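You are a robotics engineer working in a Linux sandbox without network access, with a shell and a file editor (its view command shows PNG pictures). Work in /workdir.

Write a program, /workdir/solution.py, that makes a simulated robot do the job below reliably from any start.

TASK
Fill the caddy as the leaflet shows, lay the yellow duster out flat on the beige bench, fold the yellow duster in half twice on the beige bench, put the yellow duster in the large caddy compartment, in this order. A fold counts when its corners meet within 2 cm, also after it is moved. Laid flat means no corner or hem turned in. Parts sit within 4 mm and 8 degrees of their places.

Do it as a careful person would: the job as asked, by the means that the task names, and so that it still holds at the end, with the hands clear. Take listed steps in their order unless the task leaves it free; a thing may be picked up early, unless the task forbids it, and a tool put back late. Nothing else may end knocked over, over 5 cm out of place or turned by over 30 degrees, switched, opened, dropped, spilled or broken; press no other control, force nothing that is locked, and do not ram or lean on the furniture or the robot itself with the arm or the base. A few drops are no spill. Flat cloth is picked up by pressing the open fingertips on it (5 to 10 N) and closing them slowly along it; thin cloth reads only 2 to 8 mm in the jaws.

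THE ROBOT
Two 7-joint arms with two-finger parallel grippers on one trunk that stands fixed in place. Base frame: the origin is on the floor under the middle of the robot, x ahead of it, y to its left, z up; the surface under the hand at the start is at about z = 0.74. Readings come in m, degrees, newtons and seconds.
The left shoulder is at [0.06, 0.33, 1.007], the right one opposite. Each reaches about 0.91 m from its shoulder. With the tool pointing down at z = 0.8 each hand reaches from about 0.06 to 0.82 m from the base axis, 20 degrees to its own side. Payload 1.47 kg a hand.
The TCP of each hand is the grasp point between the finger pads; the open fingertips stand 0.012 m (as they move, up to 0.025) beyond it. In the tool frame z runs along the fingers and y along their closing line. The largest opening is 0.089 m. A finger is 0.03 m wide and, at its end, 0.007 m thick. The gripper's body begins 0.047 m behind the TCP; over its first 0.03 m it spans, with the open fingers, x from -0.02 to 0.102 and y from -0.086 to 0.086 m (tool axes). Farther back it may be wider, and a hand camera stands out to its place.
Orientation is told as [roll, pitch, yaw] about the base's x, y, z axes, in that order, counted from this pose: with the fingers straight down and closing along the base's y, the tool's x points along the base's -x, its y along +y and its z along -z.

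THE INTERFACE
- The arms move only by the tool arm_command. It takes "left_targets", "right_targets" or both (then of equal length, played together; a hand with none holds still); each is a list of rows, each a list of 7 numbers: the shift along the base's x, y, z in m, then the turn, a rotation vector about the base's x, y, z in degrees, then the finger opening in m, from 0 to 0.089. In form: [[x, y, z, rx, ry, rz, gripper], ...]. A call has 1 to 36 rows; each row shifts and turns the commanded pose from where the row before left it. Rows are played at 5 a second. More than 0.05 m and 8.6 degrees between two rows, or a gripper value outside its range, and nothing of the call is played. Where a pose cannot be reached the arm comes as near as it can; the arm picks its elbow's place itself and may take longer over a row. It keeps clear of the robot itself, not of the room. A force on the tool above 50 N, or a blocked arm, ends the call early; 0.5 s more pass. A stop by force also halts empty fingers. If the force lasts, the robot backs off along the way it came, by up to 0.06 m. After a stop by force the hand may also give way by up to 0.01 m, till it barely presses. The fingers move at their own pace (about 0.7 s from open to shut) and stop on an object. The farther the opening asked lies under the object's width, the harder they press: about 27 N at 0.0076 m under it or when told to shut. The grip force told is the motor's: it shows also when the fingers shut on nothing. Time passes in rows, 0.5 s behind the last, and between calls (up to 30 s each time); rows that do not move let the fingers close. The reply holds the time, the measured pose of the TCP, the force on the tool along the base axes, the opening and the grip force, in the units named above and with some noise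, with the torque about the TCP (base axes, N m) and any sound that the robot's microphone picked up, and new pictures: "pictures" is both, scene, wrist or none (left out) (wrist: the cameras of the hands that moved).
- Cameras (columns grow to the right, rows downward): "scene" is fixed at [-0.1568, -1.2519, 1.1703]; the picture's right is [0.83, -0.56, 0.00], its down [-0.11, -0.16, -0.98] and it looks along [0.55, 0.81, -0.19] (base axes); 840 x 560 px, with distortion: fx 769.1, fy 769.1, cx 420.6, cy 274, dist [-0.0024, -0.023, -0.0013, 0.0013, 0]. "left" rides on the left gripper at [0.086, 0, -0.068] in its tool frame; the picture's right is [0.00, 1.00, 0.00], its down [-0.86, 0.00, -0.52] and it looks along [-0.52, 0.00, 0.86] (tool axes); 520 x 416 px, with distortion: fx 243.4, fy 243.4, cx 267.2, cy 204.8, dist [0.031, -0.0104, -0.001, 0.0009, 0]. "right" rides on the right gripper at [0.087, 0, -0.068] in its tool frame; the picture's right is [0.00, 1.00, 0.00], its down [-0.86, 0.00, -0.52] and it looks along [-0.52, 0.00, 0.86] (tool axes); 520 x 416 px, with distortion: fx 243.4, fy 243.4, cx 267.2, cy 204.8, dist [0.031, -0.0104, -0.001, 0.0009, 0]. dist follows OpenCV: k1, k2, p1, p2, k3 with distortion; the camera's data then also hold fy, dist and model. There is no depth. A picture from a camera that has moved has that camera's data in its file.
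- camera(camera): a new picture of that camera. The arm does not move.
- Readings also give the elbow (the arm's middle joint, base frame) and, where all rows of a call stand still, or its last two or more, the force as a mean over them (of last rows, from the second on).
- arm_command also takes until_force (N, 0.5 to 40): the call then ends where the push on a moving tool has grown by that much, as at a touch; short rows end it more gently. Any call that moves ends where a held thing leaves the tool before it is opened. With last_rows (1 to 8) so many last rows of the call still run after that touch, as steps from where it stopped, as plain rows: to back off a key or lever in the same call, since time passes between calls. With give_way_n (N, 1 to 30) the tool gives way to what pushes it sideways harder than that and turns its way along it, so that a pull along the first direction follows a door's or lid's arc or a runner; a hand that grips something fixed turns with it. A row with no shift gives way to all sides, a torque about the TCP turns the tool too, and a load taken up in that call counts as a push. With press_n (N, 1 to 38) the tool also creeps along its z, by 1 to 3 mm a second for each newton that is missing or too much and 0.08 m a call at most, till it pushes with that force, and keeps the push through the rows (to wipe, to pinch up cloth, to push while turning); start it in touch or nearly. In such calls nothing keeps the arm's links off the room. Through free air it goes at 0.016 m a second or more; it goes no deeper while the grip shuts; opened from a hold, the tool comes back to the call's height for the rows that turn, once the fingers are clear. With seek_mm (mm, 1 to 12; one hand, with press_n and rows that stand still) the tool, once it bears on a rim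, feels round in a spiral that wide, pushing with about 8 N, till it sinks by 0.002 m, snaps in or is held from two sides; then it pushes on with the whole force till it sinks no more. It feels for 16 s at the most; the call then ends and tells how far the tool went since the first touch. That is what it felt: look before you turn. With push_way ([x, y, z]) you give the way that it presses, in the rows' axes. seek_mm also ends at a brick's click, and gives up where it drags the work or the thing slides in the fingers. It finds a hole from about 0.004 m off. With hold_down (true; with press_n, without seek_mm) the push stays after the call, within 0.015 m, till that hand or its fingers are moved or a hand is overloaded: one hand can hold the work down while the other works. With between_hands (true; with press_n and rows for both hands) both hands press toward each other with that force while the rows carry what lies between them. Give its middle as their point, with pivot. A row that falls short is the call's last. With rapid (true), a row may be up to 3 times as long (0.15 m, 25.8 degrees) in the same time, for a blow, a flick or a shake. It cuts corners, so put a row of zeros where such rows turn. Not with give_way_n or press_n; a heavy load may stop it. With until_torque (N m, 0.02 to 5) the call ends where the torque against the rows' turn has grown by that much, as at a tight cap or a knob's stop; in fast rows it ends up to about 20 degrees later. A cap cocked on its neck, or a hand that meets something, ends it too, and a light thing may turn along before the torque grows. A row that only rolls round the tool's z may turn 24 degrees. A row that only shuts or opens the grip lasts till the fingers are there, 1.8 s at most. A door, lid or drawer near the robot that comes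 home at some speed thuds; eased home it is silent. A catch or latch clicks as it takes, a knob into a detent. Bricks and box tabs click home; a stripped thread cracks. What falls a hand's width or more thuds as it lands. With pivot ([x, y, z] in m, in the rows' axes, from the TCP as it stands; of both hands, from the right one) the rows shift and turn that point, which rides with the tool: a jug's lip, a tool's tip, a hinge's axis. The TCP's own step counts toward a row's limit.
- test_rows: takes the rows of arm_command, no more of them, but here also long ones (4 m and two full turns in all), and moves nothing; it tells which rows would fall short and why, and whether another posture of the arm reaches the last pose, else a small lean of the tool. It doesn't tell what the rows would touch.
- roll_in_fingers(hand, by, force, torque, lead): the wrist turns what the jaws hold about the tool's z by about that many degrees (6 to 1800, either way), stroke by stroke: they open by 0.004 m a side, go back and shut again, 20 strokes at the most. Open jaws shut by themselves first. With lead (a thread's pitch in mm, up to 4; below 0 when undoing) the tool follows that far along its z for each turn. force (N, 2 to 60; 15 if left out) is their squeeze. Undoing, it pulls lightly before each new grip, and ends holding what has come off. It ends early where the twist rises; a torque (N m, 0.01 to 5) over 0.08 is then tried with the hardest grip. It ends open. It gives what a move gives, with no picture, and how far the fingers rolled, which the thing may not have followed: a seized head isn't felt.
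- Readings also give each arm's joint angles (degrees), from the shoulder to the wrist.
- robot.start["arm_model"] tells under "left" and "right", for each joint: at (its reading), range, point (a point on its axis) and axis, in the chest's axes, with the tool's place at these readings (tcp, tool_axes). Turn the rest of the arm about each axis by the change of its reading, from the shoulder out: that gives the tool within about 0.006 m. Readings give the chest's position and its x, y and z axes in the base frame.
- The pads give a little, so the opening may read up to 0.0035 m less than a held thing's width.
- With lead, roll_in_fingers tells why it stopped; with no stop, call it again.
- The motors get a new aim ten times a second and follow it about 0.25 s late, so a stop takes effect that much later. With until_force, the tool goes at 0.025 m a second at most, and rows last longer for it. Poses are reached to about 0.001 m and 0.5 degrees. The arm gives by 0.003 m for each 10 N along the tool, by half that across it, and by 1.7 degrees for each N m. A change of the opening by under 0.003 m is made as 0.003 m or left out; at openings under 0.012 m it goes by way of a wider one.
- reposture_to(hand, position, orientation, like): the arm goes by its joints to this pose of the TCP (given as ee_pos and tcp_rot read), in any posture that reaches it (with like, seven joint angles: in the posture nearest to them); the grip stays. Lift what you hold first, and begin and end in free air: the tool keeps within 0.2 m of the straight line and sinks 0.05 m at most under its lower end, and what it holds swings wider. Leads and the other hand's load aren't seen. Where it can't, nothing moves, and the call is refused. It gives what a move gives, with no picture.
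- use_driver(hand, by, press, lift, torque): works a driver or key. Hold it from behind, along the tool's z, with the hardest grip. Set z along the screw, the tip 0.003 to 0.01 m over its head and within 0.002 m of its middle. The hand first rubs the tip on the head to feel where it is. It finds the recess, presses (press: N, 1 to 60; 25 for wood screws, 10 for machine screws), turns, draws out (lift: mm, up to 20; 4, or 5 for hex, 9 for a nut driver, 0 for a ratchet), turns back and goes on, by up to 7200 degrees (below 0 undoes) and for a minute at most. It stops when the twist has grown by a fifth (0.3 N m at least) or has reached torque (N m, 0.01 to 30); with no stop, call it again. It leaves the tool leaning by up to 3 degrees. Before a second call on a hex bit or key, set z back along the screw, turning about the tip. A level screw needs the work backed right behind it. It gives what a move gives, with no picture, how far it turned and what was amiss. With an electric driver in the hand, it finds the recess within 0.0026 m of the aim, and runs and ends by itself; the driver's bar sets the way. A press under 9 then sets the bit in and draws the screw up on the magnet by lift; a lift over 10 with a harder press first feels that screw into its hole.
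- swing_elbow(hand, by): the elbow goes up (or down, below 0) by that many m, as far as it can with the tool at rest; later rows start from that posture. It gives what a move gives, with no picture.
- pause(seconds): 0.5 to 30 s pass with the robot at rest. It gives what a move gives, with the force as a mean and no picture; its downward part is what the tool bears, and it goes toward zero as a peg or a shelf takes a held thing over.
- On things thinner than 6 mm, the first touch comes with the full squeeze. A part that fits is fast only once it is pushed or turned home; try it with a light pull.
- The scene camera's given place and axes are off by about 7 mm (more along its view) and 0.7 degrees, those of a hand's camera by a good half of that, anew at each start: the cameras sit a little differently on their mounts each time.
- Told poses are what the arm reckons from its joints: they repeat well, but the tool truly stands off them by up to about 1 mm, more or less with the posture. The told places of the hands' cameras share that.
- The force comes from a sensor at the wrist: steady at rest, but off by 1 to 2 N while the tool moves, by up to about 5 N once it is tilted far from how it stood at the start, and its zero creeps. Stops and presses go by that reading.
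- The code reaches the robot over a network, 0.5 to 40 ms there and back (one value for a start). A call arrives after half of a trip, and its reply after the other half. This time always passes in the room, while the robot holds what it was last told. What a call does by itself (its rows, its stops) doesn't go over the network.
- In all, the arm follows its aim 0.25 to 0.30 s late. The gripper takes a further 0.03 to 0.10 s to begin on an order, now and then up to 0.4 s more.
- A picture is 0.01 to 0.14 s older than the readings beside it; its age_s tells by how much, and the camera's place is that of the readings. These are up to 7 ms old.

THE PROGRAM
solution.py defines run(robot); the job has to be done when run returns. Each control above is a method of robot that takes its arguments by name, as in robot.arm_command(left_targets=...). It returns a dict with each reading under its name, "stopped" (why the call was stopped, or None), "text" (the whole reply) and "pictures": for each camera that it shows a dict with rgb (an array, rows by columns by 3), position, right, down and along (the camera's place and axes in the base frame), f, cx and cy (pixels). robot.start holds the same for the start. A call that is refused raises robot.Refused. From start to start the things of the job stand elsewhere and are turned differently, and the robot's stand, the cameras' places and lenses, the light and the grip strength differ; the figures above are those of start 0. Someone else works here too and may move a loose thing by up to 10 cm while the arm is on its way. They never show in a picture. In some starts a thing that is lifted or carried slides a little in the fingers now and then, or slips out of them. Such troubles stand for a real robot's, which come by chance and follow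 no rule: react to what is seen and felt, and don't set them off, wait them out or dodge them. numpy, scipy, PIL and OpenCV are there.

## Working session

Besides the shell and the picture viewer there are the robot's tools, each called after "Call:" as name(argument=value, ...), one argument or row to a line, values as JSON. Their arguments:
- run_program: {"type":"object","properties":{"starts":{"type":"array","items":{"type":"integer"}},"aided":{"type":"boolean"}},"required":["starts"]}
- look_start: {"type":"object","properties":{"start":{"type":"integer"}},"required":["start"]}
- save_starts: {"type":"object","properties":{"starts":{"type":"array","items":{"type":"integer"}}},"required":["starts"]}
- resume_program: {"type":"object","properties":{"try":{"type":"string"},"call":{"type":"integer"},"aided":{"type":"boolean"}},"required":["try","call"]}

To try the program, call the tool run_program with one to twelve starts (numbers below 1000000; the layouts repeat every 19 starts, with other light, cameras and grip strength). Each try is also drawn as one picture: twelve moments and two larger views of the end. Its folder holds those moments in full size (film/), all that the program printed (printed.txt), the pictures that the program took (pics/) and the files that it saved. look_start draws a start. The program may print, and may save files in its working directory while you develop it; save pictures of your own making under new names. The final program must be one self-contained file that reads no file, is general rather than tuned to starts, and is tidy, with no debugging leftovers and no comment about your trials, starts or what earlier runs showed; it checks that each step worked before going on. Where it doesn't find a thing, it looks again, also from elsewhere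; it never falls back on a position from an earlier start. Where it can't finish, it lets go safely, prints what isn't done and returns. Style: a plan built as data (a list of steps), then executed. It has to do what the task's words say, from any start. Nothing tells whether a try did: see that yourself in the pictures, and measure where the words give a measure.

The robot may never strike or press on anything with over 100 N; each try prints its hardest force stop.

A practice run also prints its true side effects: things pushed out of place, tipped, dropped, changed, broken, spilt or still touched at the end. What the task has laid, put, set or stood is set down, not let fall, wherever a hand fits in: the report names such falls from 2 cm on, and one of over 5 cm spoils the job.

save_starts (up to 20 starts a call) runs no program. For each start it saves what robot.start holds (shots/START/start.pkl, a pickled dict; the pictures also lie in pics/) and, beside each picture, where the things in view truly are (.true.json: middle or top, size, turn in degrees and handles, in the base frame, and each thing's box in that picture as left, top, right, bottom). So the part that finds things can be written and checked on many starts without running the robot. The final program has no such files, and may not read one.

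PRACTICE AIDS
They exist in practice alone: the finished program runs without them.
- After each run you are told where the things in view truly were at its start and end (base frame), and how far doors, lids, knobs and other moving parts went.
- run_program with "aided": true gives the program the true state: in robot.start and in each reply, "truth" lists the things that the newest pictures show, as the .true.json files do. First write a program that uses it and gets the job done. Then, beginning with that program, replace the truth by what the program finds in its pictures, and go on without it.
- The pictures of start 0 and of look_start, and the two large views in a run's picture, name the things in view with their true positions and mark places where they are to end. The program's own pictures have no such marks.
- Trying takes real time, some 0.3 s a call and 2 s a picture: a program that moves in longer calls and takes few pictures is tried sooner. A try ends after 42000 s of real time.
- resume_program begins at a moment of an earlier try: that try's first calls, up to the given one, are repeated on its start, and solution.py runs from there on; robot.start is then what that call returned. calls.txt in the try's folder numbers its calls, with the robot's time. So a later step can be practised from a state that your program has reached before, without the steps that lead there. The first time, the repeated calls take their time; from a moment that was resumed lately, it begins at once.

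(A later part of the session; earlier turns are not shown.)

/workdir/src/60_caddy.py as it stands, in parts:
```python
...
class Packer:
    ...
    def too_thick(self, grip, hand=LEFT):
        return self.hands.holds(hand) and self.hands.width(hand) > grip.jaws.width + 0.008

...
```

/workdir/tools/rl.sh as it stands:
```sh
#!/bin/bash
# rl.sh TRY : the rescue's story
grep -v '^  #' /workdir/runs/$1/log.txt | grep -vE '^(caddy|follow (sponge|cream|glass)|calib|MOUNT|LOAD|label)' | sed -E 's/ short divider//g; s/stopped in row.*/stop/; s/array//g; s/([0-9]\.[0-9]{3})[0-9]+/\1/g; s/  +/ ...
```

```bash
cd /workdir && grep -h "INHAND" runs/0[6-9]*/log.txt runs/1*/log.txt 2>/dev/null | awk '{for(i=1;i<=NF;i++) if($i=="w") printf "%s %.3f\n", $2, $(i+1)}' | sort | uniq -c | awk '{printf "%s:%s×%s  ", $2,$3,$1} END {print ""}' | fold -w 200
```

```text
cream:0.026×37  cream:0.027×291  cream:0.028×1  cream:0.048×5  cream:0.049×7  far:0.000×20  far:0.003×498  far:0.010×1  far:0.017×1  far:0.018×3  far:0.019×2  far:0.021×1  far:0.022×2  far:0.023×1  fa
r:0.024×2  far:0.025×1  far:0.026×1  far:0.027×1  far:0.028×2  far:0.029×1  far:0.044×44  glass:0.025×104  glass:0.026×237  glass:0.044×9  long:0.000×11  long:0.003×636  long:0.004×1  long:0.011×1  lo
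ng:0.019×1  long:0.020×1  long:0.023×1  long:0.024×3  long:0.044×83  long:0.045×2  near:0.000×5  near:0.003×548  near:0.044×62  near:0.054×1  sponge:0.016×5  sponge:0.017×146  sponge:0.018×159  sponge
:0.019×3  sponge:0.043×3  sponge:0.044×3  
```

```bash
cd /workdir && sed -i 's/self.hands.width(hand) > grip.jaws.width + 0.008/self.hands.width(hand) > grip.jaws.width + 0.005/' src/60_caddy.py && cat dev/k.py | head -3; head -2 dev/d.py; sed -i '1s/.*/PARTS_TRIED,CHANCE,F_MAX=KIT,(0.6,0.8),0.9/' dev/k.py; cat dev/k.py | head -2; tools/b.sh dev/d.py dev/k.py; python tools/names.py; cat tools/dr.sh
```

```text
PARTS_TRIED,CHANCE,F_MAX=DIVIDERS,(1.0,0),0.75
def drop(H,S,P,part,f):
    views=S.read_label(part) if part.shape.round else []
PARTS_TRIED,CHANCE,F_MAX=KIT,(0.6,0.8),0.9
unused []
lines 2600 long []
#!/bin/bash
for d in /workdir/runs/$1_*; do grep -E '^(DROP|FAILED|FITTED|DRAG|RESCUE|CLEAR|ASIDE|LOST)' $d/log.txt | sed 's/ short divider//; s/ divider//' | awk -v r=${d##*start} '/^DROP/{printf "%s %s ", r, substr($0,6); next} /^FITTED/{print "ok", $NF; next} /^FAILED/{print substr($0,1,110); next} {printf "%s", substr($1,1,1)}'; done | tr -d '[]' | sed 's/\.0,/,/g'
```

Call:
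run_program(
  starts=[627,629,631,632,635,637,639,641],
  aided=true,
)

```text
start 627: the program ran to its end; ended at 714 s after 403 calls; force stops 0; side effects: none; picture: runs/132_start627/film.png
truly, at the start (base frame, m): caddy middle [0.663, 0.255, 0.765], turned -90.0 degrees; long divider middle [0.494, 0.26, 0.765], turned -90.0 degrees; short divider middle [0.529, 0.326, 0.765], turned -90.0 degrees; short divider middle [0.529, 0.194, 0.765], turned -90.0 degrees; glass spray bottle middle [0.418, 0.305, 0.816], turned 104.0 degrees; cream cleaner bottle middle [0.545, 0.462, 0.811], turned -123.0 degrees; pink sponge middle [0.414, 0.114, 0.77], turned 27.0 degrees; yellow duster middle [0.604, -0.171, 0.756], its own corners [[0.657, -0.091, 0.742], [0.719, -0.166, 0.741], [0.494, -0.203, 0.741], [0.604, -0.07, 0.745]], 33% lying open; beige bench top [0.68, -0.43, 0.74], turned -90.0 degrees; large caddy compartment top [0.663, 0.309, 0.743], turned -90.0 degrees; leaflet middle [0.885, 0.236, 0.873], turned -89.0 degrees
truly, at the end (base frame, m): caddy middle [0.66, 0.258, 0.765], turned -91.0 degrees; long divider middle [0.464, 0.013, 0.762], turned -98.0 degrees; short divider middle [0.529, 0.326, 0.765], turned -90.0 degrees; short divider middle [0.599, 0.186, 0.745], turned 100.0 degrees; glass spray bottle middle [0.418, 0.305, 0.816], turned 104.0 degrees; cream cleaner bottle middle [0.545, 0.462, 0.811], turned -123.0 degrees; pink sponge middle [0.414, 0.114, 0.77], turned 27.0 degrees; yellow duster middle [0.604, -0.171, 0.756], its own corners [[0.657, -0.091, 0.742], [0.719, -0.166, 0.741], [0.494, -0.203, 0.741], [0.604, -0.07, 0.745]], 33% lying open; beige bench top [0.68, -0.43, 0.74], turned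 -90.0 degrees; large caddy compartment top [0.661, 0.312, 0.743], turned -91.0 degrees

start 629: the program ran to its end; ended at 407 s after 262 calls; force stops 0; side effects: none; picture: runs/132_start629/film.png
truly, at the start (base frame, m): caddy middle [0.67, 0.46, 0.765], turned -90.0 degrees; long divider middle [0.494, 0.46, 0.765], turned -90.0 degrees; short divider middle [0.529, 0.526, 0.765], turned -90.0 degrees; short divider middle [0.529, 0.394, 0.765], turned -90.0 degrees; glass spray bottle middle [0.426, 0.304, 0.816], turned 151.0 degrees; cream cleaner bottle middle [0.435, 0.617, 0.811], turned 155.0 degrees; pink sponge middle [0.424, 0.471, 0.77], turned -117.0 degrees; yellow duster middle [0.633, 0.038, 0.753], its own corners [[0.687, 0.105, 0.741], [0.752, 0.04, 0.741], [0.507, 0.006, 0.741], [0.592, 0.151, 0.741]], 39% lying open; beige bench top [0.68, -0.23, 0.74], turned -90.0 degrees; large caddy compartment top [0.67, 0.514, 0.743], turned -90.0 degrees
truly, at the end (base frame, m): caddy middle [0.672, 0.46, 0.765], turned -90.0 degrees; long divider middle [0.673, 0.414, 0.766], turned -180.0 degrees; short divider middle [0.564, 0.456, 0.762], turned -91.0 degrees; short divider middle [0.707, 0.359, 0.766], turned -90.0 degrees; glass spray bottle middle [0.426, 0.304, 0.816], turned 151.0 degrees; cream cleaner bottle middle [0.435, 0.617, 0.811], turned 155.0 degrees; pink sponge middle [0.424, 0.471, 0.77], turned -117.0 degrees; yellow duster middle [0.633, 0.038, 0.753], its own corners [[0.687, 0.105, 0.741], [0.752, 0.04, 0.741], [0.507, 0.006, 0.741], [0.592, 0.151, 0.741]], 39% lying open; beige bench top [0.68, -0.23, 0.74], turned -90.0 degrees; large caddy compartment top [0.672, 0.514, 0.743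], turned -90.0 degrees

start 631: the program ran to its end; ended at 1628 s after 1025 calls; force stops 0; side effects: none; picture: runs/132_start631/film.png
truly, at the start (base frame, m): caddy middle [0.615, 0.353, 0.765], turned -89.0 degrees; long divider middle [0.444, 0.36, 0.765], turned -90.0 degrees; short divider middle [0.479, 0.426, 0.765], turned -90.0 degrees; short divider middle [0.479, 0.294, 0.765], turned -90.0 degrees; glass spray bottle middle [0.37, 0.515, 0.816], turned 87.0 degrees; cream cleaner bottle middle [0.391, 0.382, 0.811], turned -74.0 degrees; pink sponge middle [0.375, 0.137, 0.77], turned 70.0 degrees; yellow duster middle [0.549, -0.036, 0.756], its own corners [[0.595, 0.041, 0.746], [0.668, -0.039, 0.741], [0.437, -0.073, 0.742], [0.49, 0.057, 0.741]], 34% lying open; beige bench top [0.63, -0.33, 0.74], turned -90.0 degrees; large caddy compartment top [0.614, 0.407, 0.743], turned -89.0 degrees
truly, at the end (base frame, m): caddy middle [0.613, 0.349, 0.765], turned -89.0 degrees; long divider middle [0.613, 0.303, 0.766], turned 1.0 degrees; short divider middle [0.58, 0.248, 0.766], turned 91.0 degrees; short divider middle [0.648, 0.248, 0.766], turned -89.0 degrees; glass spray bottle middle [0.683, 0.251, 0.82], turned -90.0 degrees; cream cleaner bottle middle [0.614, 0.25, 0.815], turned -90.0 degrees; pink sponge middle [0.546, 0.247, 0.774], turned -90.0 degrees; yellow duster middle [0.549, -0.036, 0.756], its own corners [[0.595, 0.041, 0.746], [0.668, -0.039, 0.741], [0.437, -0.073, 0.742], [0.49, 0.057, 0.741]], 34% lying open; beige bench top [0.63, -0.33, 0.74], turned -90.0 degrees; large caddy compartment top [0.612, 0.403, 0.743], turned -89.0 degrees
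Looking again: the fingers do not get down round the far short divider.
Looking again: the fingers do not get down round the far short divider.
Looking again: the fingers do not get down round the far short divider.
Looking again: the near short divider is stuck.
Looking again: the fingers do not get down round the far short divider.
Looking again: the fingers do not get down round the far short divider.
Looking again: the fingers do not get down round the cream cleaner.

start 632: the program ran to its end; ended at 501 s after 260 calls; force stops 0; side effects: none; picture: runs/132_start632/film.png
truly, at the start (base frame, m): caddy middle [0.708, 0.44, 0.765], turned -89.0 degrees; long divider middle [0.544, 0.41, 0.765], turned -90.0 degrees; short divider middle [0.579, 0.476, 0.765], turned -90.0 degrees; short divider middle [0.579, 0.344, 0.765], turned -90.0 degrees; glass spray bottle middle [0.477, 0.217, 0.816], turned 55.0 degrees; cream cleaner bottle middle [0.463, 0.535, 0.811], turned -171.0 degrees; pink sponge middle [0.485, 0.324, 0.77], turned -73.0 degrees; yellow duster middle [0.657, -0.018, 0.756], its own corners [[0.739, 0.042, 0.741], [0.768, -0.059, 0.741], [0.52, -0.044, 0.741], [0.643, 0.101, 0.741]], 40% lying open; beige bench top [0.73, -0.28, 0.74], turned -90.0 degrees; large caddy compartment top [0.708, 0.494, 0.743], turned -89.0 degrees
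truly, at the end (base frame, m): caddy middle [0.708, 0.44, 0.765], turned -89.0 degrees; long divider middle [0.649, 0.461, 0.745], turned -93.0 degrees; short divider middle [0.579, 0.476, 0.765], turned -90.0 degrees; short divider middle [0.579, 0.344, 0.765], turned -90.0 degrees; glass spray bottle middle [0.477, 0.217, 0.816], turned 55.0 degrees; cream cleaner bottle middle [0.463, 0.535, 0.811], turned -171.0 degrees; pink sponge middle [0.485, 0.324, 0.77], turned -73.0 degrees; yellow duster middle [0.657, -0.018, 0.756], its own corners [[0.739, 0.042, 0.741], [0.768, -0.059, 0.741], [0.52, -0.044, 0.741], [0.643, 0.101, 0.741]], 40% lying open; beige bench top [0.73, -0.28, 0.74], turned -90.0 degrees; large caddy compartment top [0.708, 0.494, 0.743], turned -89.0 degrees

start 635: the program ran to its end; ended at 320 s after 216 calls; force stops 0; side effects: none; picture: runs/132_start635/film.png
truly, at the start (base frame, m): caddy middle [0.72, 0.41, 0.765], turned -90.0 degrees; long divider middle [0.544, 0.41, 0.765], turned -90.0 degrees; short divider middle [0.579, 0.476, 0.765], turned -90.0 degrees; short divider middle [0.579, 0.344, 0.765], turned -90.0 degrees; glass spray bottle middle [0.494, 0.25, 0.816], turned 73.0 degrees; cream cleaner bottle middle [0.464, 0.323, 0.811], turned 174.0 degrees; pink sponge middle [0.468, 0.408, 0.77], turned -100.0 degrees; yellow duster middle [0.698, 0.001, 0.756], its own corners [[0.752, 0.065, 0.741], [0.795, -0.027, 0.741], [0.556, -0.037, 0.741], [0.717, 0.089, 0.741]], 32% lying open; beige bench top [0.73, -0.28, 0.74], turned -90.0 degrees; large caddy compartment top [0.72, 0.464, 0.743], turned -90.0 degrees
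truly, at the end (base frame, m): caddy middle [0.718, 0.406, 0.765], turned -91.0 degrees; long divider middle [0.716, 0.36, 0.766], turned 179.0 degrees; short divider middle [0.613, 0.405, 0.762], turned -91.0 degrees; short divider middle [0.75, 0.304, 0.766], turned 89.0 degrees; glass spray bottle middle [0.494, 0.25, 0.816], turned 73.0 degrees; cream cleaner bottle middle [0.464, 0.323, 0.811], turned 174.0 degrees; pink sponge middle [0.468, 0.408, 0.77], turned -100.0 degrees; yellow duster middle [0.698, 0.001, 0.756], its own corners [[0.752, 0.065, 0.741], [0.795, -0.027, 0.741], [0.556, -0.037, 0.741], [0.717, 0.089, 0.741]], 32% lying open; beige bench top [0.73, -0.28, 0.74], turned -90.0 degrees; large caddy compartment top [0.719, 0.46, 0.743], turned -91.0 degrees
Looking again: the near short divider is stuck.

start 637: the program ran to its end; ended at 1262 s after 796 calls; force stops 0; side effects: none; picture: runs/132_start637/film.png
truly, at the start (base frame, m): caddy middle [0.712, 0.426, 0.765], turned -92.0 degrees; long divider middle [0.544, 0.41, 0.765], turned -90.0 degrees; short divider middle [0.579, 0.476, 0.765], turned -90.0 degrees; short divider middle [0.579, 0.344, 0.765], turned -90.0 degrees; glass spray bottle middle [0.473, 0.32, 0.816], turned 35.0 degrees; cream cleaner bottle middle [0.522, 0.608, 0.811], turned 111.0 degrees; pink sponge middle [0.476, 0.415, 0.77], turned -88.0 degrees; yellow duster middle [0.682, -0.03, 0.755], its own corners [[0.761, 0.038, 0.741], [0.803, -0.065, 0.741], [0.58, -0.041, 0.741], [0.642, 0.094, 0.741]], 40% lying open; beige bench top [0.73, -0.28, 0.74], turned -90.0 degrees; large caddy compartment top [0.714, 0.48, 0.743], turned -92.0 degrees
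truly, at the end (base frame, m): caddy middle [0.71, 0.422, 0.765], turned -93.0 degrees; long divider middle [0.707, 0.377, 0.766], turned 177.0 degrees; short divider middle [0.671, 0.324, 0.766], turned -93.0 degrees; short divider middle [0.738, 0.32, 0.766], turned -93.0 degrees; glass spray bottle middle [0.771, 0.318, 0.82], turned -91.0 degrees; cream cleaner bottle middle [0.697, 0.32, 0.815], turned -101.0 degrees; pink sponge middle [0.637, 0.326, 0.774], turned -93.0 degrees; yellow duster middle [0.682, -0.03, 0.755], its own corners [[0.761, 0.038, 0.741], [0.803, -0.065, 0.741], [0.58, -0.041, 0.741], [0.642, 0.094, 0.741]], 40% lying open; large caddy compartment top [0.712, 0.476, 0.743], turned -93.0 degrees
Looking again: the sponge is not in the hand.

start 639: the program ran to its end; ended at 655 s after 458 calls; force stops 0; side effects: none; picture: runs/132_start639/film.png
truly, at the start (base frame, m): caddy middle [0.67, 0.36, 0.765], turned -90.0 degrees; long divider middle [0.494, 0.36, 0.765], turned -90.0 degrees; short divider middle [0.529, 0.426, 0.765], turned -90.0 degrees; short divider middle [0.529, 0.294, 0.765], turned -90.0 degrees; glass spray bottle middle [0.592, 0.572, 0.816], turned -27.0 degrees; cream cleaner bottle middle [0.42, 0.539, 0.811], turned -168.0 degrees; pink sponge middle [0.424, 0.184, 0.77], turned -71.0 degrees; yellow duster middle [0.63, -0.079, 0.755], its own corners [[0.724, -0.023, 0.741], [0.755, -0.11, 0.741], [0.509, -0.161, 0.741], [0.584, 0.029, 0.741]], 39% lying open; beige bench top [0.68, -0.33, 0.74], turned -90.0 degrees; large caddy compartment top [0.67, 0.414, 0.743], turned -90.0 degrees
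truly, at the end (base frame, m): caddy middle [0.674, 0.361, 0.765], turned -90.0 degrees; long divider middle [0.674, 0.315, 0.766], turned 180.0 degrees; short divider middle [0.639, 0.26, 0.766], turned -90.0 degrees; short divider middle [0.707, 0.259, 0.766], turned -90.0 degrees; glass spray bottle middle [0.741, 0.261, 0.82], turned -91.0 degrees; cream cleaner bottle middle [0.673, 0.262, 0.815], turned -94.0 degrees; pink sponge middle [0.605, 0.262, 0.774], turned -90.0 degrees; yellow duster middle [0.628, -0.082, 0.753], its own corners [[0.724, -0.023, 0.741], [0.756, -0.111, 0.741], [0.508, -0.178, 0.741], [0.533, 0.026, 0.741]], 41% lying open; beige bench top [0.68, -0.33, 0.74], turned -90.0 degrees; large caddy compartment top [0.674, 0.415, 0.743], turned -90.0 degrees
Looking again: the near short divider is not in the hand.

start 641: the program ran to its end; ended at 1041 s after 675 calls; force stops 0; side effects: none; picture: runs/132_start641/film.png
truly, at the start (base frame, m): caddy middle [0.52, 0.46, 0.765], turned -90.0 degrees; long divider middle [0.344, 0.46, 0.765], turned -90.0 degrees; short divider middle [0.379, 0.526, 0.765], turned -90.0 degrees; short divider middle [0.379, 0.394, 0.765], turned -90.0 degrees; glass spray bottle middle [0.273, 0.223, 0.816], turned -165.0 degrees; cream cleaner bottle middle [0.338, 0.665, 0.811], turned -159.0 degrees; pink sponge middle [0.282, 0.423, 0.77], turned 104.0 degrees; yellow duster middle [0.482, 0.011, 0.755], its own corners [[0.55, 0.06, 0.743], [0.588, -0.023, 0.741], [0.362, -0.095, 0.744], [0.442, 0.159, 0.741]], 44% lying open; beige bench top [0.53, -0.23, 0.74], turned -90.0 degrees; large caddy compartment top [0.52, 0.514, 0.743], turned -90.0 degrees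; leaflet middle [0.734, 0.46, 0.873], turned -90.0 degrees
truly, at the end (base frame, m): caddy middle [0.523, 0.46, 0.765], turned -90.0 degrees; long divider middle [0.524, 0.414, 0.766], turned -180.0 degrees; short divider middle [0.49, 0.359, 0.766], turned 90.0 degrees; short divider middle [0.557, 0.359, 0.766], turned 90.0 degrees; glass spray bottle middle [0.591, 0.36, 0.82], turned -91.0 degrees; cream cleaner bottle middle [0.524, 0.361, 0.815], turned -89.0 degrees; pink sponge middle [0.456, 0.361, 0.774], turned -90.0 degrees; yellow duster middle [0.482, 0.011, 0.755], its own corners [[0.55, 0.06, 0.743], [0.588, -0.023, 0.741], [0.362, -0.095, 0.744], [0.442, 0.159, 0.741]], 44% lying open; beige bench top [0.53, -0.23, 0.74], turned -90.0 degrees; large caddy compartment top [0.523, 0.514, 0.743], turned -90.0 degrees; leaflet middle [0.734, 0.46, 0.873], turned -90.0 degrees
```

```bash
cd /workdir && tools/dr.sh 132 | cut -c1-200; tools/rl.sh 132_start637 | grep -n "cream\|spray" | tail -24 | cut -c1-150
```

```text
627 long 0.8 (7, -55, 34, -8, 91) Rok 194
627 far 0.32 (-131, 67, 25, -90, 1), (-69, -100, 6, 101, 90) CADDDDDDDDFAILED far Trouble('the far short lies where it cannot be taken') 
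629 long 0.49 (-10, -38, 29, -157, 90) Rok 192
ok 241
629 near 0.35 (-108, -3, 22, -91, 6), (35, -101, 26, -90, 1) FAILED near Trouble('the near short was not found') 
631 long 0.87 (-19, -25, 31, 2, 90) Rok 199
ok 249
631 near 0.6 (-6, -99, 22, -62, 88), (34, -102, 26, -89, 3) CCCRCCRok 822
ok 870
631 cream cleaner 0.5 (-69, 40, 29, 178, 90) RRRok 1237
631 glass spray 0.62 (105, -93, 77, -87, 65) DRRRok 1624
632 long 0.39 (-66, -21, 5, -94, 90) DDDDDDDDFAILED long Trouble('the long divider lies where it cannot be taken') 
ok 76
ok 126
635 near 0.34 (-106, -2, 22, -92, 0), (33, -101, 26, 90, 0) FAILED near Trouble('the near short was not found') 
637 long 0.56 (-3, -36, 29, -162, 90) Rok 184
637 far 0.78 (-134, 44, 25, -90, 1), (34, -102, 26, -92, 0) ok 241
637 near 0.54 (-35, -118, 52, 106, 90), (35, -102, 26, -92, 0) RRok 475
637 sponge 0.28 (-165, -31, 29, -90, 90) RLDRok 775
637 cream cleaner 0.65 (-27, -128, 74, -91, 36) Rok 1012
637 glass spray 0.56 (89, -147, 72, 6, 88) RRok 1259
639 long 0.64 (1, -87, 5, 180, 90) Rok 185
639 far 0.66 (-141, 65, 25, -90, 1), (35, -101, 26, -90, 3) ok 243
639 near 0.49 (-32, 6, 5, 99, 90), (34, -102, 26, -90, 3) RLRok 468
ok 508
ok 573
ok 652
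641 long 0.55 (-5, -16, 29, 176, 90) Rok 186
641 far 0.39 (-139, 66, 25, -90, 1), (2, -101, 5, 92, 90) Rok 346
641 near 0.43 (-72, 52, 5, 91, 90), (34, -101, 26, 91, 0) DDRok 594
641 sponge 0.82 (-67, -100, 34, -90, 0) ok 681
641 cream cleaner 0.42 (27, 30, 27, 63, 90) RRok 953
ok 1038
102:SITS cream cleaner (0.5,0.4,4.64) true (0.2,0.2,4.00)
103:INHAND cream cleaner gripped [ 0.9 0.8 -1.5] yaw -1 tilt 0 w 0.026 28.1 
104:INHAND cream cleaner down [ 0.5 1.1 -1.5] yaw 0 tilt 1 w 0.026 27.6 
105:SITS cream cleaner (0.8,-0.5,-0.39) true (0.3,-0.8,-1.00)
106:FITTED cream cleaner 1012
107:INHAND glass spray gripped [-0.2 0.1 0.5] yaw -2 tilt 0 w 0.025 28.0 
108:DROP glass spray 0.56 [([89, -147, 72], 6.0, 88)]
111:STUDY glass spray at [0.792 0.274 0.811] err [ 1.2 2.4 -1.5] tilt 88/88
112:RESCUE glass spray J(0.049) [-0.014 0.008 0.795] (170.950, ([ 1.805, -17.353, 0. ])) (([0.515 , 0.195, 0.762]), (133.509, ([-10.878, -10.327, 0. ]
114:INHAND glass spray gripped [ 0.5 1.6 -1.6] yaw -19 tilt 88 w 0.044 27.4 BIG
115:INHAND glass spray lifted [ 0.1 1.2 -1.6] yaw -21 tilt 88 w 0.044 27.2 BIG
116:INHAND glass spray down [ 0.6 0.8 -2.3] yaw -92 tilt 90 w 0.044 26.8 BIG
118:STUDY glass spray at [0.518 0.194 0.763] err [ 1.3 -3.1 -0. ] tilt 92/90
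119:RESCUE glass spray J(0.049) [ 0.003 -0.012 0.812] (-51.346, ([26.366, 37.953, 0. ])) (([0.515 , 0.195, 0.816 ]), (133.509, ([32.636, 30.981, 0. ])
121:INHAND glass spray gripped [ 1. -0.7 2.8] yaw 89 tilt 90 w 0.044 26.9 BIG
122:INHAND glass spray lifted [0.7 0.2 3.6] yaw 88 tilt 90 w 0.044 26.9 BIG
123:INHAND glass spray down [ 4.2 -0.1 8.7] yaw -156 tilt 0 w 0.044 26.9 BIG
125:STUDY glass spray at [0.512 0.199 0.817] err [-0.7 1. 1.4] tilt 1/0
126:PLAN glass spray (512.0,198.5,-131.00) (771.0,320.7,-2.54,z3) 0.09 [-0.002 -0.002 0.885] (45.0, ([ 7.071, -7.071, 0. ]))
127:INHAND glass spray gripped [-0.6 0.2 -0.8] yaw 3 tilt 0 w 0.025 27.8 
128:INHAND glass spray lifted [-1.3 0.5 -1. ] yaw 3 tilt 0 w 0.025 27.8 
129:INHAND glass spray down [ 0.8 -0.7 -0.8] yaw 3 tilt 0 w 0.025 28.5 
130:SITS glass spray (-1.1,-1.4,2.61) true (-1.4,-0.4,2.00)
131:FITTED glass spray 1259
```

```bash
cd /workdir && tools/rl.sh 132_start632 | grep -v LOCATE | cut -c1-130 | sed -n 4,40p; tools/rl.sh 132_start627 | grep -v LOCATE | cut -c1-130 | tail -26; grep " drag<make_room" runs/132_start632/log.txt | cut -c1-170 | head -6
```

```text
DROP long divider 0.39 [([-66, -21, 5], -94.0, 90)]
follow long divider 6 0.27 (541.9,410.2,0.21) (101.1,8.4,-4.21)
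STUDY long divider at [0.645 0.419 0.746] err [1.7 0.4 0.7] tilt 89/90
DRAG long divider [0.002 0.039 0. ] (29.999, ([-0., 0., 0.]))
REACH -0.005 stop
STUDY long divider at [0.646 0.457 0.747] err [1.3 0.4 2.4] tilt 93/90
DRAG long divider [0.002 0.007 0. ] (30.000, ([-0., 0., 0.]))
REACH -0.005 stop
STUDY long divider at [0.649 0.464 0.747] err [1.7 0.8 2.3] tilt 86/90
DRAG long divider [0.000 0.008 0. ] (29.999, ([-0., 0., 0.]))
REACH -0.005 stop
STUDY long divider at [0.649 0.471 0.747] err [1.9 1.6 2.1] tilt 88/90
DRAG long divider [-0.000 -0.008 0. ] (29.999, ([-0., -0., 0.]))
REACH -0.005 stop
STUDY long divider at [0.649 0.464 0.747] err [2.1 0.7 2.3] tilt 92/90
DRAG long divider [0.000 0.008 0. ] (29.999, ([ 0., -0., 0.]))
REACH -0.005 stop
STUDY long divider at [0.649 0.47 0.747] err [1.2 1.3 2. ] tilt 88/90
DRAG long divider [-0.000 -0.008 0. ] (29.999, ([0., 0., 0.]))
REACH -0.005 stop
STUDY long divider at [0.65 0.464 0.747] err [1.8 0.6 2.3] tilt 93/90
DRAG long divider [0.000 0.008 0. ] (30.000, ([ 0., -0., 0.]))
REACH -0.005 stop
STUDY long divider at [0.65 0.47 0.747] err [1.5 1.5 1.7] tilt 91/90
DRAG long divider [-0.000 -0.008 0. ] (30.000, ([-0., 0., 0.]))
REACH -0.005 stop
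STUDY long divider at [0.65 0.462 0.747] err [1.3 1. 1.9] tilt 90/90
FAILED long divider Trouble('the long divider lies where it cannot be taken') 
follow long divider 5 1.0 (463.8,14.3,172.29,z-3) (-0.4,1.2,179.71)
DRAG far [0.007 0.001 0. ] (5.062e-15, ([0., 0., 0.]))
REACH -0.007 stop
STUDY far at [0.593 0.161 0.748] err [-0.2 1.1 2.6] tilt 94/90
DRAG far [0.004 0.006 0. ] (-4.443e-15, ([-0., 0., 0.]))
REACH -0.007 stop
STUDY far at [0.597 0.164 0.747] err [ 1.8 -0.1 2.2] tilt 98/90
DRAG far [0.001 0.015 0. ] (-3.717e-16, ([ 0., -0., 0.]))
REACH -0.012 stop
STUDY far at [0.597 0.167 0.748] err [0.1 0.8 2.8] tilt 94/90
DRAG far [0.001 0.016 0. ] (-6.175e-15, ([-0., 0., 0.]))
REACH -0.007 stop
STUDY far at [0.598 0.177 0.748] err [0.1 1.3 2.6] tilt 92/90
DRAG far [-0.001 0.007 0. ] (-1.490e-14, ([-0., 0., 0.]))
REACH -0.007 stop
STUDY far at [0.599 0.182 0.748] err [0.8 0.3 2.6] tilt 93/90
DRAG far [-0.001 0.007 0. ] (30.000, ([ 0., -0., 0.]))
REACH -0.007 stop
STUDY far at [0.599 0.186 0.747] err [1.2 0.2 1.9] tilt 94/90
DRAG far [-0.001 0.007 0. ] (29.999, ([-0., -0., 0.]))
REACH -0.007 stop
STUDY far at [0.598 0.192 0.747] err [0.4 0.3 2.5] tilt 87/90
DRAG far [ 0.001 -0.007 0. ] (30.000, ([-0., 0., 0.]))
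REACH -0.007 stop
STUDY far at [0.6 0.186 0.748] err [1. 0.2 2.7] tilt 87/90
FAILED far Trouble('the far lies where it cannot be taken') 
  #80 121s/119 drag<make_room<rescue l:[0.6463 0.4591 0.773 ] [ 0.2 -0.1 30.2] F[-0.2 -0.4 2.2] T[-0.02 0.01 0. ] w0.0 j[-13, 39, 1, 95, -1, 46, -161]
  #81 122s/120 drag<make_room<rescue l:[0.6465 0.4594 0.8124] [ 0.  0. 30.1] F[ 0.1 -0.4 -0.2] T[0.02 0.  0. ] w0.0 j[-14, 35, 2, 94, -1, 50, -162]
  #103 169s/160 drag<make_room<rescue l:[0.6493 0.4649 0.7728] [-0.2 -0.1 29.9] F[ 0.5 -0.1 1.9] T[0.01 0.04 0. ] w0.0 j[-14, 39, 1, 94, -1, 46, -162]
  #104 171s/161 drag<make_room<rescue l:[0.6483 0.465 0.8115] [-0.1 0. 29.9] F[ 0.1 0.5 -0.4] T[-0.08 0.02 0. ] w0.0 j[-14, 36, 2, 94, -1, 51, -162]
  #126 218s/202 drag<make_room<rescue l:[0.6491 0.4713 0.773 ] [-0.1 -0.1 29.8] F[-0.4 -0.7 3.5] T[-0.03 0.01 0.01] w0.0 j[-15, 40, 2, 94, -2, 46, -163]
  #127 219s/204 drag<make_room<rescue l:[0.6487 0.4719 0.8112] [ 0.  0. 29.8] F[ 0.  0.8 -0.4] T[-0.12 0.02 -0.01] w0.0 j[-16, 36, 3, 93, -2, 51, -162]
```

```bash
cd /workdir && ls src && wc -l src/*.py && cat tools/final.sh && cat tools/b.sh
```

```text
00_head.py
10_hands.py
20_view.py
30_things.py
35_fallen.py
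40_grips.py
45_rescue.py
50_scene.py
60_caddy.py
70_sheet.py
80_duster.py
90_plan.py
   190 src/00_head.py
   290 src/10_hands.py
    91 src/20_view.py
   215 src/30_things.py
   119 src/35_fallen.py
   110 src/40_grips.py
   243 src/45_rescue.py
   242 src/50_scene.py
   397 src/60_caddy.py
   190 src/70_sheet.py
   507 src/80_duster.py
    50 src/90_plan.py
  2644 total
#!/bin/bash
cd /workdir; cat src/*.py | grep -v '#DEV' > solution.py; python -m py_compile solution.py && rm -rf __pycache__; wc -l solution.py
#!/bin/bash
# b.sh [experiment file] : development build
cd /workdir; cat src/*.py $@ dev/arm.py dev/wrap.py > solution.py; python -m py_compile solution.py && rm -rf __pycache__
```

```bash
cd /workdir && cat src/45_rescue.py | head -420
```

```text
# ---------------------------------------------------------------- planning how to stand a fallen part up

def holds_of(shape):
    """Where a shape can be held: closing line, jaws, point between the pads, the tips' reaches past it, and a cost."""
    if shape.round:
        body = Jaws(0.049, 0.068, 0.0)
        return [(heading(roll), jaws, UP * (BENCH + height), (0.012, 0.005), cost) for roll in range(0, 180, 15)
                for jaws, height, cost in ((body, 0.06, 0), (body, 0.075, 0.3), (body, 0.035, 1), (NECK, 0.128, 2))]
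    if shape is SPONGE:
        return [(closing, jaws, shape.middle + (0, y, 0), (0.012, 0.005, -0.002), cost + abs(y) / 0.03)
                for closing, jaws, offsets, cost in ((AHEAD, PAD.jaws, (0, -0.02, 0.02), 0),
                                                     (UP, Jaws(0.06, 0.078, 0.042), (0, -0.02, 0.02), 0),
                                                     (ACROSS, Jaws(0.084, OPEN, 0.066), (0,), 2)) for y in offsets]
    offsets = [y for y in (0, -0.025, 0.025, -0.05, 0.05, -0.075, 0.075) if abs(y) < shape.body[:, 1].max() - 0.015]
    return [(closing, jaws, shape.middle + (0, y, 0), reaches, cost + abs(y) / 0.04) for y in offsets
            for closing, jaws, reaches, cost in ((AHEAD, replace(FACES, approach=0.024), (0.004, -0.006), 0),
                                                 (UP, EDGES, (-0.004,), 3))]


def overhangs(shape, grip):
    """How far a held divider stands out toward the camera, and on the other side."""
    tips = grip.point + tip_length(grip.jaws.width) * grip.axes[:, 2]
    return shape.body[:, 1].max() + vec(-1, 1) * tips[1] * np.sign(grip.axes[1, 0])


def grips_on(shape, lie):
    """All ways to take a shape as it lies with the tool no more than about half-way from upright to level.

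    A divider's edges are taken with the corners of the fingertips, and so that the other hand can take its end."""
    for (closing, jaws, point, reaches, cost), side in product(holds_of(shape), (1, -1)):
        square = AHEAD if closing[2] else UP
        for ahead in turn(np.outer((15, 165, 195, 345) if jaws is EDGES else range(0, 360, 15), closing)) @ square:
            downward = -lie.axes[2] @ ahead
            for rank, reach in enumerate(reaches if downward > 0.6 else ()):
                axes = np.column_stack([np.cross(side * closing, ahead), side * closing, ahead])
                grip = Grip(point + (reach - tip_length(jaws.width)) * ahead, axes, jaws,
                            cost + 0.5 * rank + 2 * (1 - downward) + 3 * abs(lie.axes[2] @ closing))
                if jaws is not EDGES or overhangs(shape, grip)[1] > 0.068:
                    yield grip


def stances(shape):
    """The ways in which a shape rests on the bench, as its axes, in groups from standing to lying."""
    if shape.round:
        return [[np.eye(3)], [turn(AHEAD * 90) @ turn(UP * roll) for roll in range(0, 360, 15)]]
    upright, on_end = (list(turn(np.outer(angles, AHEAD))) for angles in ((0, 180), (90, 270)))
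    flat = [turn((0, angle, 0)) for angle in (90, 270)]
    return [upright, on_end, flat] if shape is SPONGE else [upright, flat]


def resting(shape, axes, spot):
    """The shape with those axes, at rest on a level spot."""
    return Lie(spot - UP * ((shape.body - shape.middle) @ axes[2]).min(), axes, shape.middle)


def stance_of(shape, lie, slack):
    """The number of the stance within so many degrees of which the shape lies, and its axes set level; or None."""
    for number, group in enumerate(stances(shape)):
        up = level(lie.axes[2]) if shape.round and number else max((axes[2] for axes in group), key=lie.axes[2].dot)
        if up @ lie.axes[2] > math.cos(math.radians(slack)):
            return number, lie.axes @ turn(np.degrees(np.cross(up, lie.axes[2])))
    return None, lie.axes


def standing(shape, lie):
    """The pose of a shape that stands upright, or upside down if that is the same."""
    return Pose(*lie.middle[:2], bearing(lie.axes[:, 0]), lie.middle[2] - shape.middle[2])


class Rescue:
    """Plans the moves by which a part gets to stand on a free spot."""

    def __init__(self, hands, scene, part, shunned=None):
        self.hands, self.scene, self.part, self.shape, self.shunned = hands, scene, part, part.shape, shunned
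        self.firm = np.concatenate([scene.obstacles(part), scene.caddy.world(RIBS)])
        self.obstacles = np.concatenate([self.firm, scene.cloth])
        self.tree = cKDTree(self.obstacles)
        self.spots = scene.free_spots(self.obstacles)
        self.patience = 0

    def room(self, grip, lie, obstacles):
        """The least gap round the gripper on its way to the grip, along its own axis; 0 if the arm cannot do it."""
        (place, axes), opening = grip.on(lie), grip.jaws.approach
        heights = np.minimum(*(gripper_corners(place, axes, one)[:, 2] for one in (opening, grip.jaws.width))) - BENCH
        if heights[:16].min() < 0.001 or heights[16:].min() < 0.006:
            return 0.0
        near = obstacles[np.linalg.norm(obstacles - place, axis=1) < 0.3]
        before = place - 0.05 * axes[:, 2]
        room = gripper_gaps(place, axes, opening, lie.world(self.shape.body), 4).min()
        for passed in (place, (place + before) / 2, before, before + UP * 0.04, before + UP * 0.08):
            room = min(room, gripper_gaps(passed, axes, opening, near).min(initial=1.0))
            if room <= 0:
                return 0.0
        for passed in (place, before):
            joints = self.hands.posture(LEFT, passed, axes, opening)
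            if joints is None or self.tree.query(self.hands.arm[LEFT].forward(joints)[0][5])[0] < 0.11:
                return 0.0
        return room

    def picks(self, lie, goal, obstacles):
        """The best grips that take the part as it lies and could also rest it in one of the goal's stances."""
        options = []
        for grip in (grip for grip in grips_on(self.shape, lie) if grip.jaws != self.shunned):
            base = min(goal, key=lambda axes: 2 * abs(axes[2] @ grip.axes[:, 1]) + axes[2] @ grip.axes[:, 2])
            _, slant, upward = base[2] @ grip.axes
            if grip.jaws is EDGES and goal[0][2, 2]:
                options.append((grip.cost, grip, None))
            elif abs(slant) < 0.15 and upward < -0.6:
                options.append((grip.cost + 2 * (1 + upward), grip, base))
        found = []
        for cost, grip, base in sorted(options, key=lambda option: option[0]):
            room = self.room(grip, lie, obstacles)
            if room > 0.001:
                found.append((cost + max(0.01 - room, 0) / 0.004, grip, base))
            if len(found) == 24:
                break
        return [option[1:] for option in sorted(found, key=lambda option: option[0])]

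    def rests(self, grip, base):
        """Yields the lies on free spots in which the part can be left with that grip and stance."""
        for spot, wrist in product(self.spots, (180, 150, 210, 120, 240, 90, 270, 60, 300, 30, 330)):
            yaw = self.hands.arm[LEFT].outward(spot) + wrist - yaw_and_lean(base @ grip.axes)[0]
            lie = resting(self.shape, turn(UP * yaw) @ base, spot)
            body = lie.world(self.shape.body)
            if (self.scene.edge_gap(body).min() > 0.015 and self.tree.query(body)[0].min() > 0.015
                    and self.room(grip, lie, self.obstacles) > 0.005):
                yield lie

    def leads_on(self, lie, stance):
        """Whether the part can be taken further from that lie."""
        self.patience -= 1
        if stance:
            return self.next_move(lie, stance - 1, self.obstacles) is not None
        start, home = standing(self.shape, lie), self.scene.home(self.part)
        return choose_grip(self.hands, self.part, start, self.part.turned_to(home), self.firm) is not None

    def next_move(self, lie, stance, obstacles):
        """A grip, a lie in that stance and the lift to get there; a grip by the edges comes without these."""
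        for grip, base in self.picks(lie, stances(self.shape)[stance], obstacles):
            if base is None:
                return grip, None, 0.0
            for goal in self.rests(grip, base):
                lift = carrying_lift(self.hands, self.part, grip, lie, goal, self.firm)
                if lift and self.patience > 0 and self.leads_on(goal, stance):
                    return grip, goal, lift
                if self.patience <= 0:
                    return None
        return None

    def first_move(self, lie):
        """The move that brings the part nearest to standing, if need be from close by the duster; or None."""
        for obstacles, stance in product((self.obstacles, self.firm), range(len(stances(self.shape)))):
            self.patience = 30
            move = self.next_move(lie, stance, obstacles)
            if move:
                return move
        return None

    def stand_for(self, grip):
        """A lie on a free spot in which a part that is held from above can be stood."""
        for goal in self.rests(grip, np.eye(3)):
            if not self.scene.in_caddy(goal.middle) and self.leads_on(goal, 0):
                return goal
        raise Trouble(f"there is no room to set the {self.part.name} down")

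    def clear_shifts(self, lie):
        """The shifts along which the part runs no further into anything than it is now, the short ones first."""
        body = lie.world(self.shape.body)
        sides = ConvexHull(body[:, :2]).equations
        outside = self.firm[self.firm[:, 2] > body[:, 2].min() + 0.002, :2] @ sides[:, :2].T + sides[:, 2]

        def gap(shift):
            return min((outside - sides[:, :2] @ shift[:2]).max(1).min(), self.scene.edge_gap(body + shift).min())

        ways = [heading(bearing(lie.axes[:, 2 if self.shape.round else 1]) + angle) for angle in range(0, 360, 15)]
        least, shifts = min(gap(0 * UP) - 0.001, 0.003), []
        for length in np.arange(0.008, 0.13, 0.008):
            ways = [way for way in ways if gap(way * length) > least]
            shifts += [way * length for way in ways]
        return shifts

    def touch_at(self, lie, spot, axes, shift, gap):
        """The shut fingertips at the spot, if the gripper keeps that gap to everything along the shift; or None."""
        place = spot - tip_length(0.0) * axes[:, 2]
        touch = Grip((place - lie.middle) @ lie.axes + lie.own, lie.axes.T @ axes, Jaws(0.0, 0.0, 0.0))
        clear = all(self.room(touch, lie.shifted(shift * share), self.firm) > gap for share in (0, 1, 0.5, 0.25, 0.75))
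        return touch if clear else None

    def drag_by(self, lie, shifts):
        """The first of the shifts by which the shut fingertips can draw the part along, with their touch; or None."""
        body = lie.world(self.shape.body)
        top = body[np.linalg.norm((body - lie.middle)[:, :2], axis=1) < 0.026, 2].max()
        for shift in shifts:
            spot = at(lie.middle - 0.006 * level(shift) * self.shape.round, top + 0.008)
            for lean, yaw in product((0, 15, 30, 40), range(0, 360, 30)):
                touch = self.touch_at(lie, spot, leaning(yaw, left_of(level(shift)) * lean), shift, 0.003)
                if touch:
                    return touch, shift
        return None

    def push_along(self, lie):
        """For a divider down between the rack and the caddy: a push on its end that takes it past a corner; or None."""
        caddy, body = self.scene.caddy, self.scene.caddy.local(lie.world(self.shape.body))
        if not (self.part in DIVIDERS and body[:, 2].min() < RACK_TOP - 0.004
                and abs(body[:, 0] + CADDY_HALF[0] + 0.02).max() < 0.034 and abs(body[:, 1]).min() < CADDY_HALF[1]):
            return None
        upper = body[body[:, 2] > np.median(body[:, 2]), 0].mean()
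        others = np.concatenate(self.scene.bodies(self.part))
        others = others[~self.scene.in_caddy(others) & (abs(caddy.local(others)[:, 1]) > CADDY_HALF[1] - 0.02)]
        for side, z, yaw, lean in product((-1, 1), (BENCH + 0.002, RACK_TOP + 0.003), (180, 0, 90, 270),
                                          (0, 15, -15, 30, -30)):
            ends, x = side * body[:, 1], min(-CADDY_HALF[0] - 0.0135, upper) if yaw % 180 else -CADDY_HALF[0] - 0.0175
            shift = caddy.axes[:, 1] * side * max(CADDY_HALF[1] + 0.175 - np.ptp(ends) / 2 - ends.max(), 0.06)
            spot = caddy.world((x, side * (ends.min() - 0.025), z))
            touch = self.touch_at(lie, spot, leaning(caddy.yaw + yaw, AHEAD * lean), shift, 0.001)
            swept = cKDTree(np.concatenate([caddy.world(body) + shift * share for share in (0.25, 0.5, 0.75, 1)]))
            if touch and swept.query(others)[0].min(initial=1.0) > 0.005:
                return touch, shift, True
        return None

    def freeing_drag(self, lie):
        """The shortest drag to where a divider can be taken, also if it stays a little behind; or None."""
        def frees(shift):
            return all(self.picks(lie.shifted(shift - short * level(shift)), stances(self.shape)[0], self.firm)
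                       for short in (0.0, 0.008))

        return self.drag_by(lie, filter(frees, self.clear_shifts(lie))) if self.part in DIVIDERS else None

    def roomiest_drag(self, lie):
        """A short drag to where the part has more room; or None."""
        body = lie.world(self.shape.body)
        hindrances = cKDTree(self.firm[self.firm[:, 2] > min(body[:, 2].max(), BENCH + 0.04), :2])

        def crowding(shift):
            moved = np.concatenate([body + shift * share for share in (0.25, 0.5, 0.75, 1)])
            gaps = np.minimum(hindrances.query(moved[:, :2])[0], self.scene.edge_gap(moved) + 0.01)
            through_wall = self.scene.in_caddy(moved) != np.tile(self.scene.in_caddy(body), 4)
            return np.exp(-gaps / 0.015).sum() + 10 * (through_wall & (moved[:, 2] < CADDY_RIM)).sum()

        shifts = [shift for shift in self.clear_shifts(lie) if norm(shift) < 0.045]
        return self.drag_by(lie, sorted(shifts, key=crowding)[:8])
```

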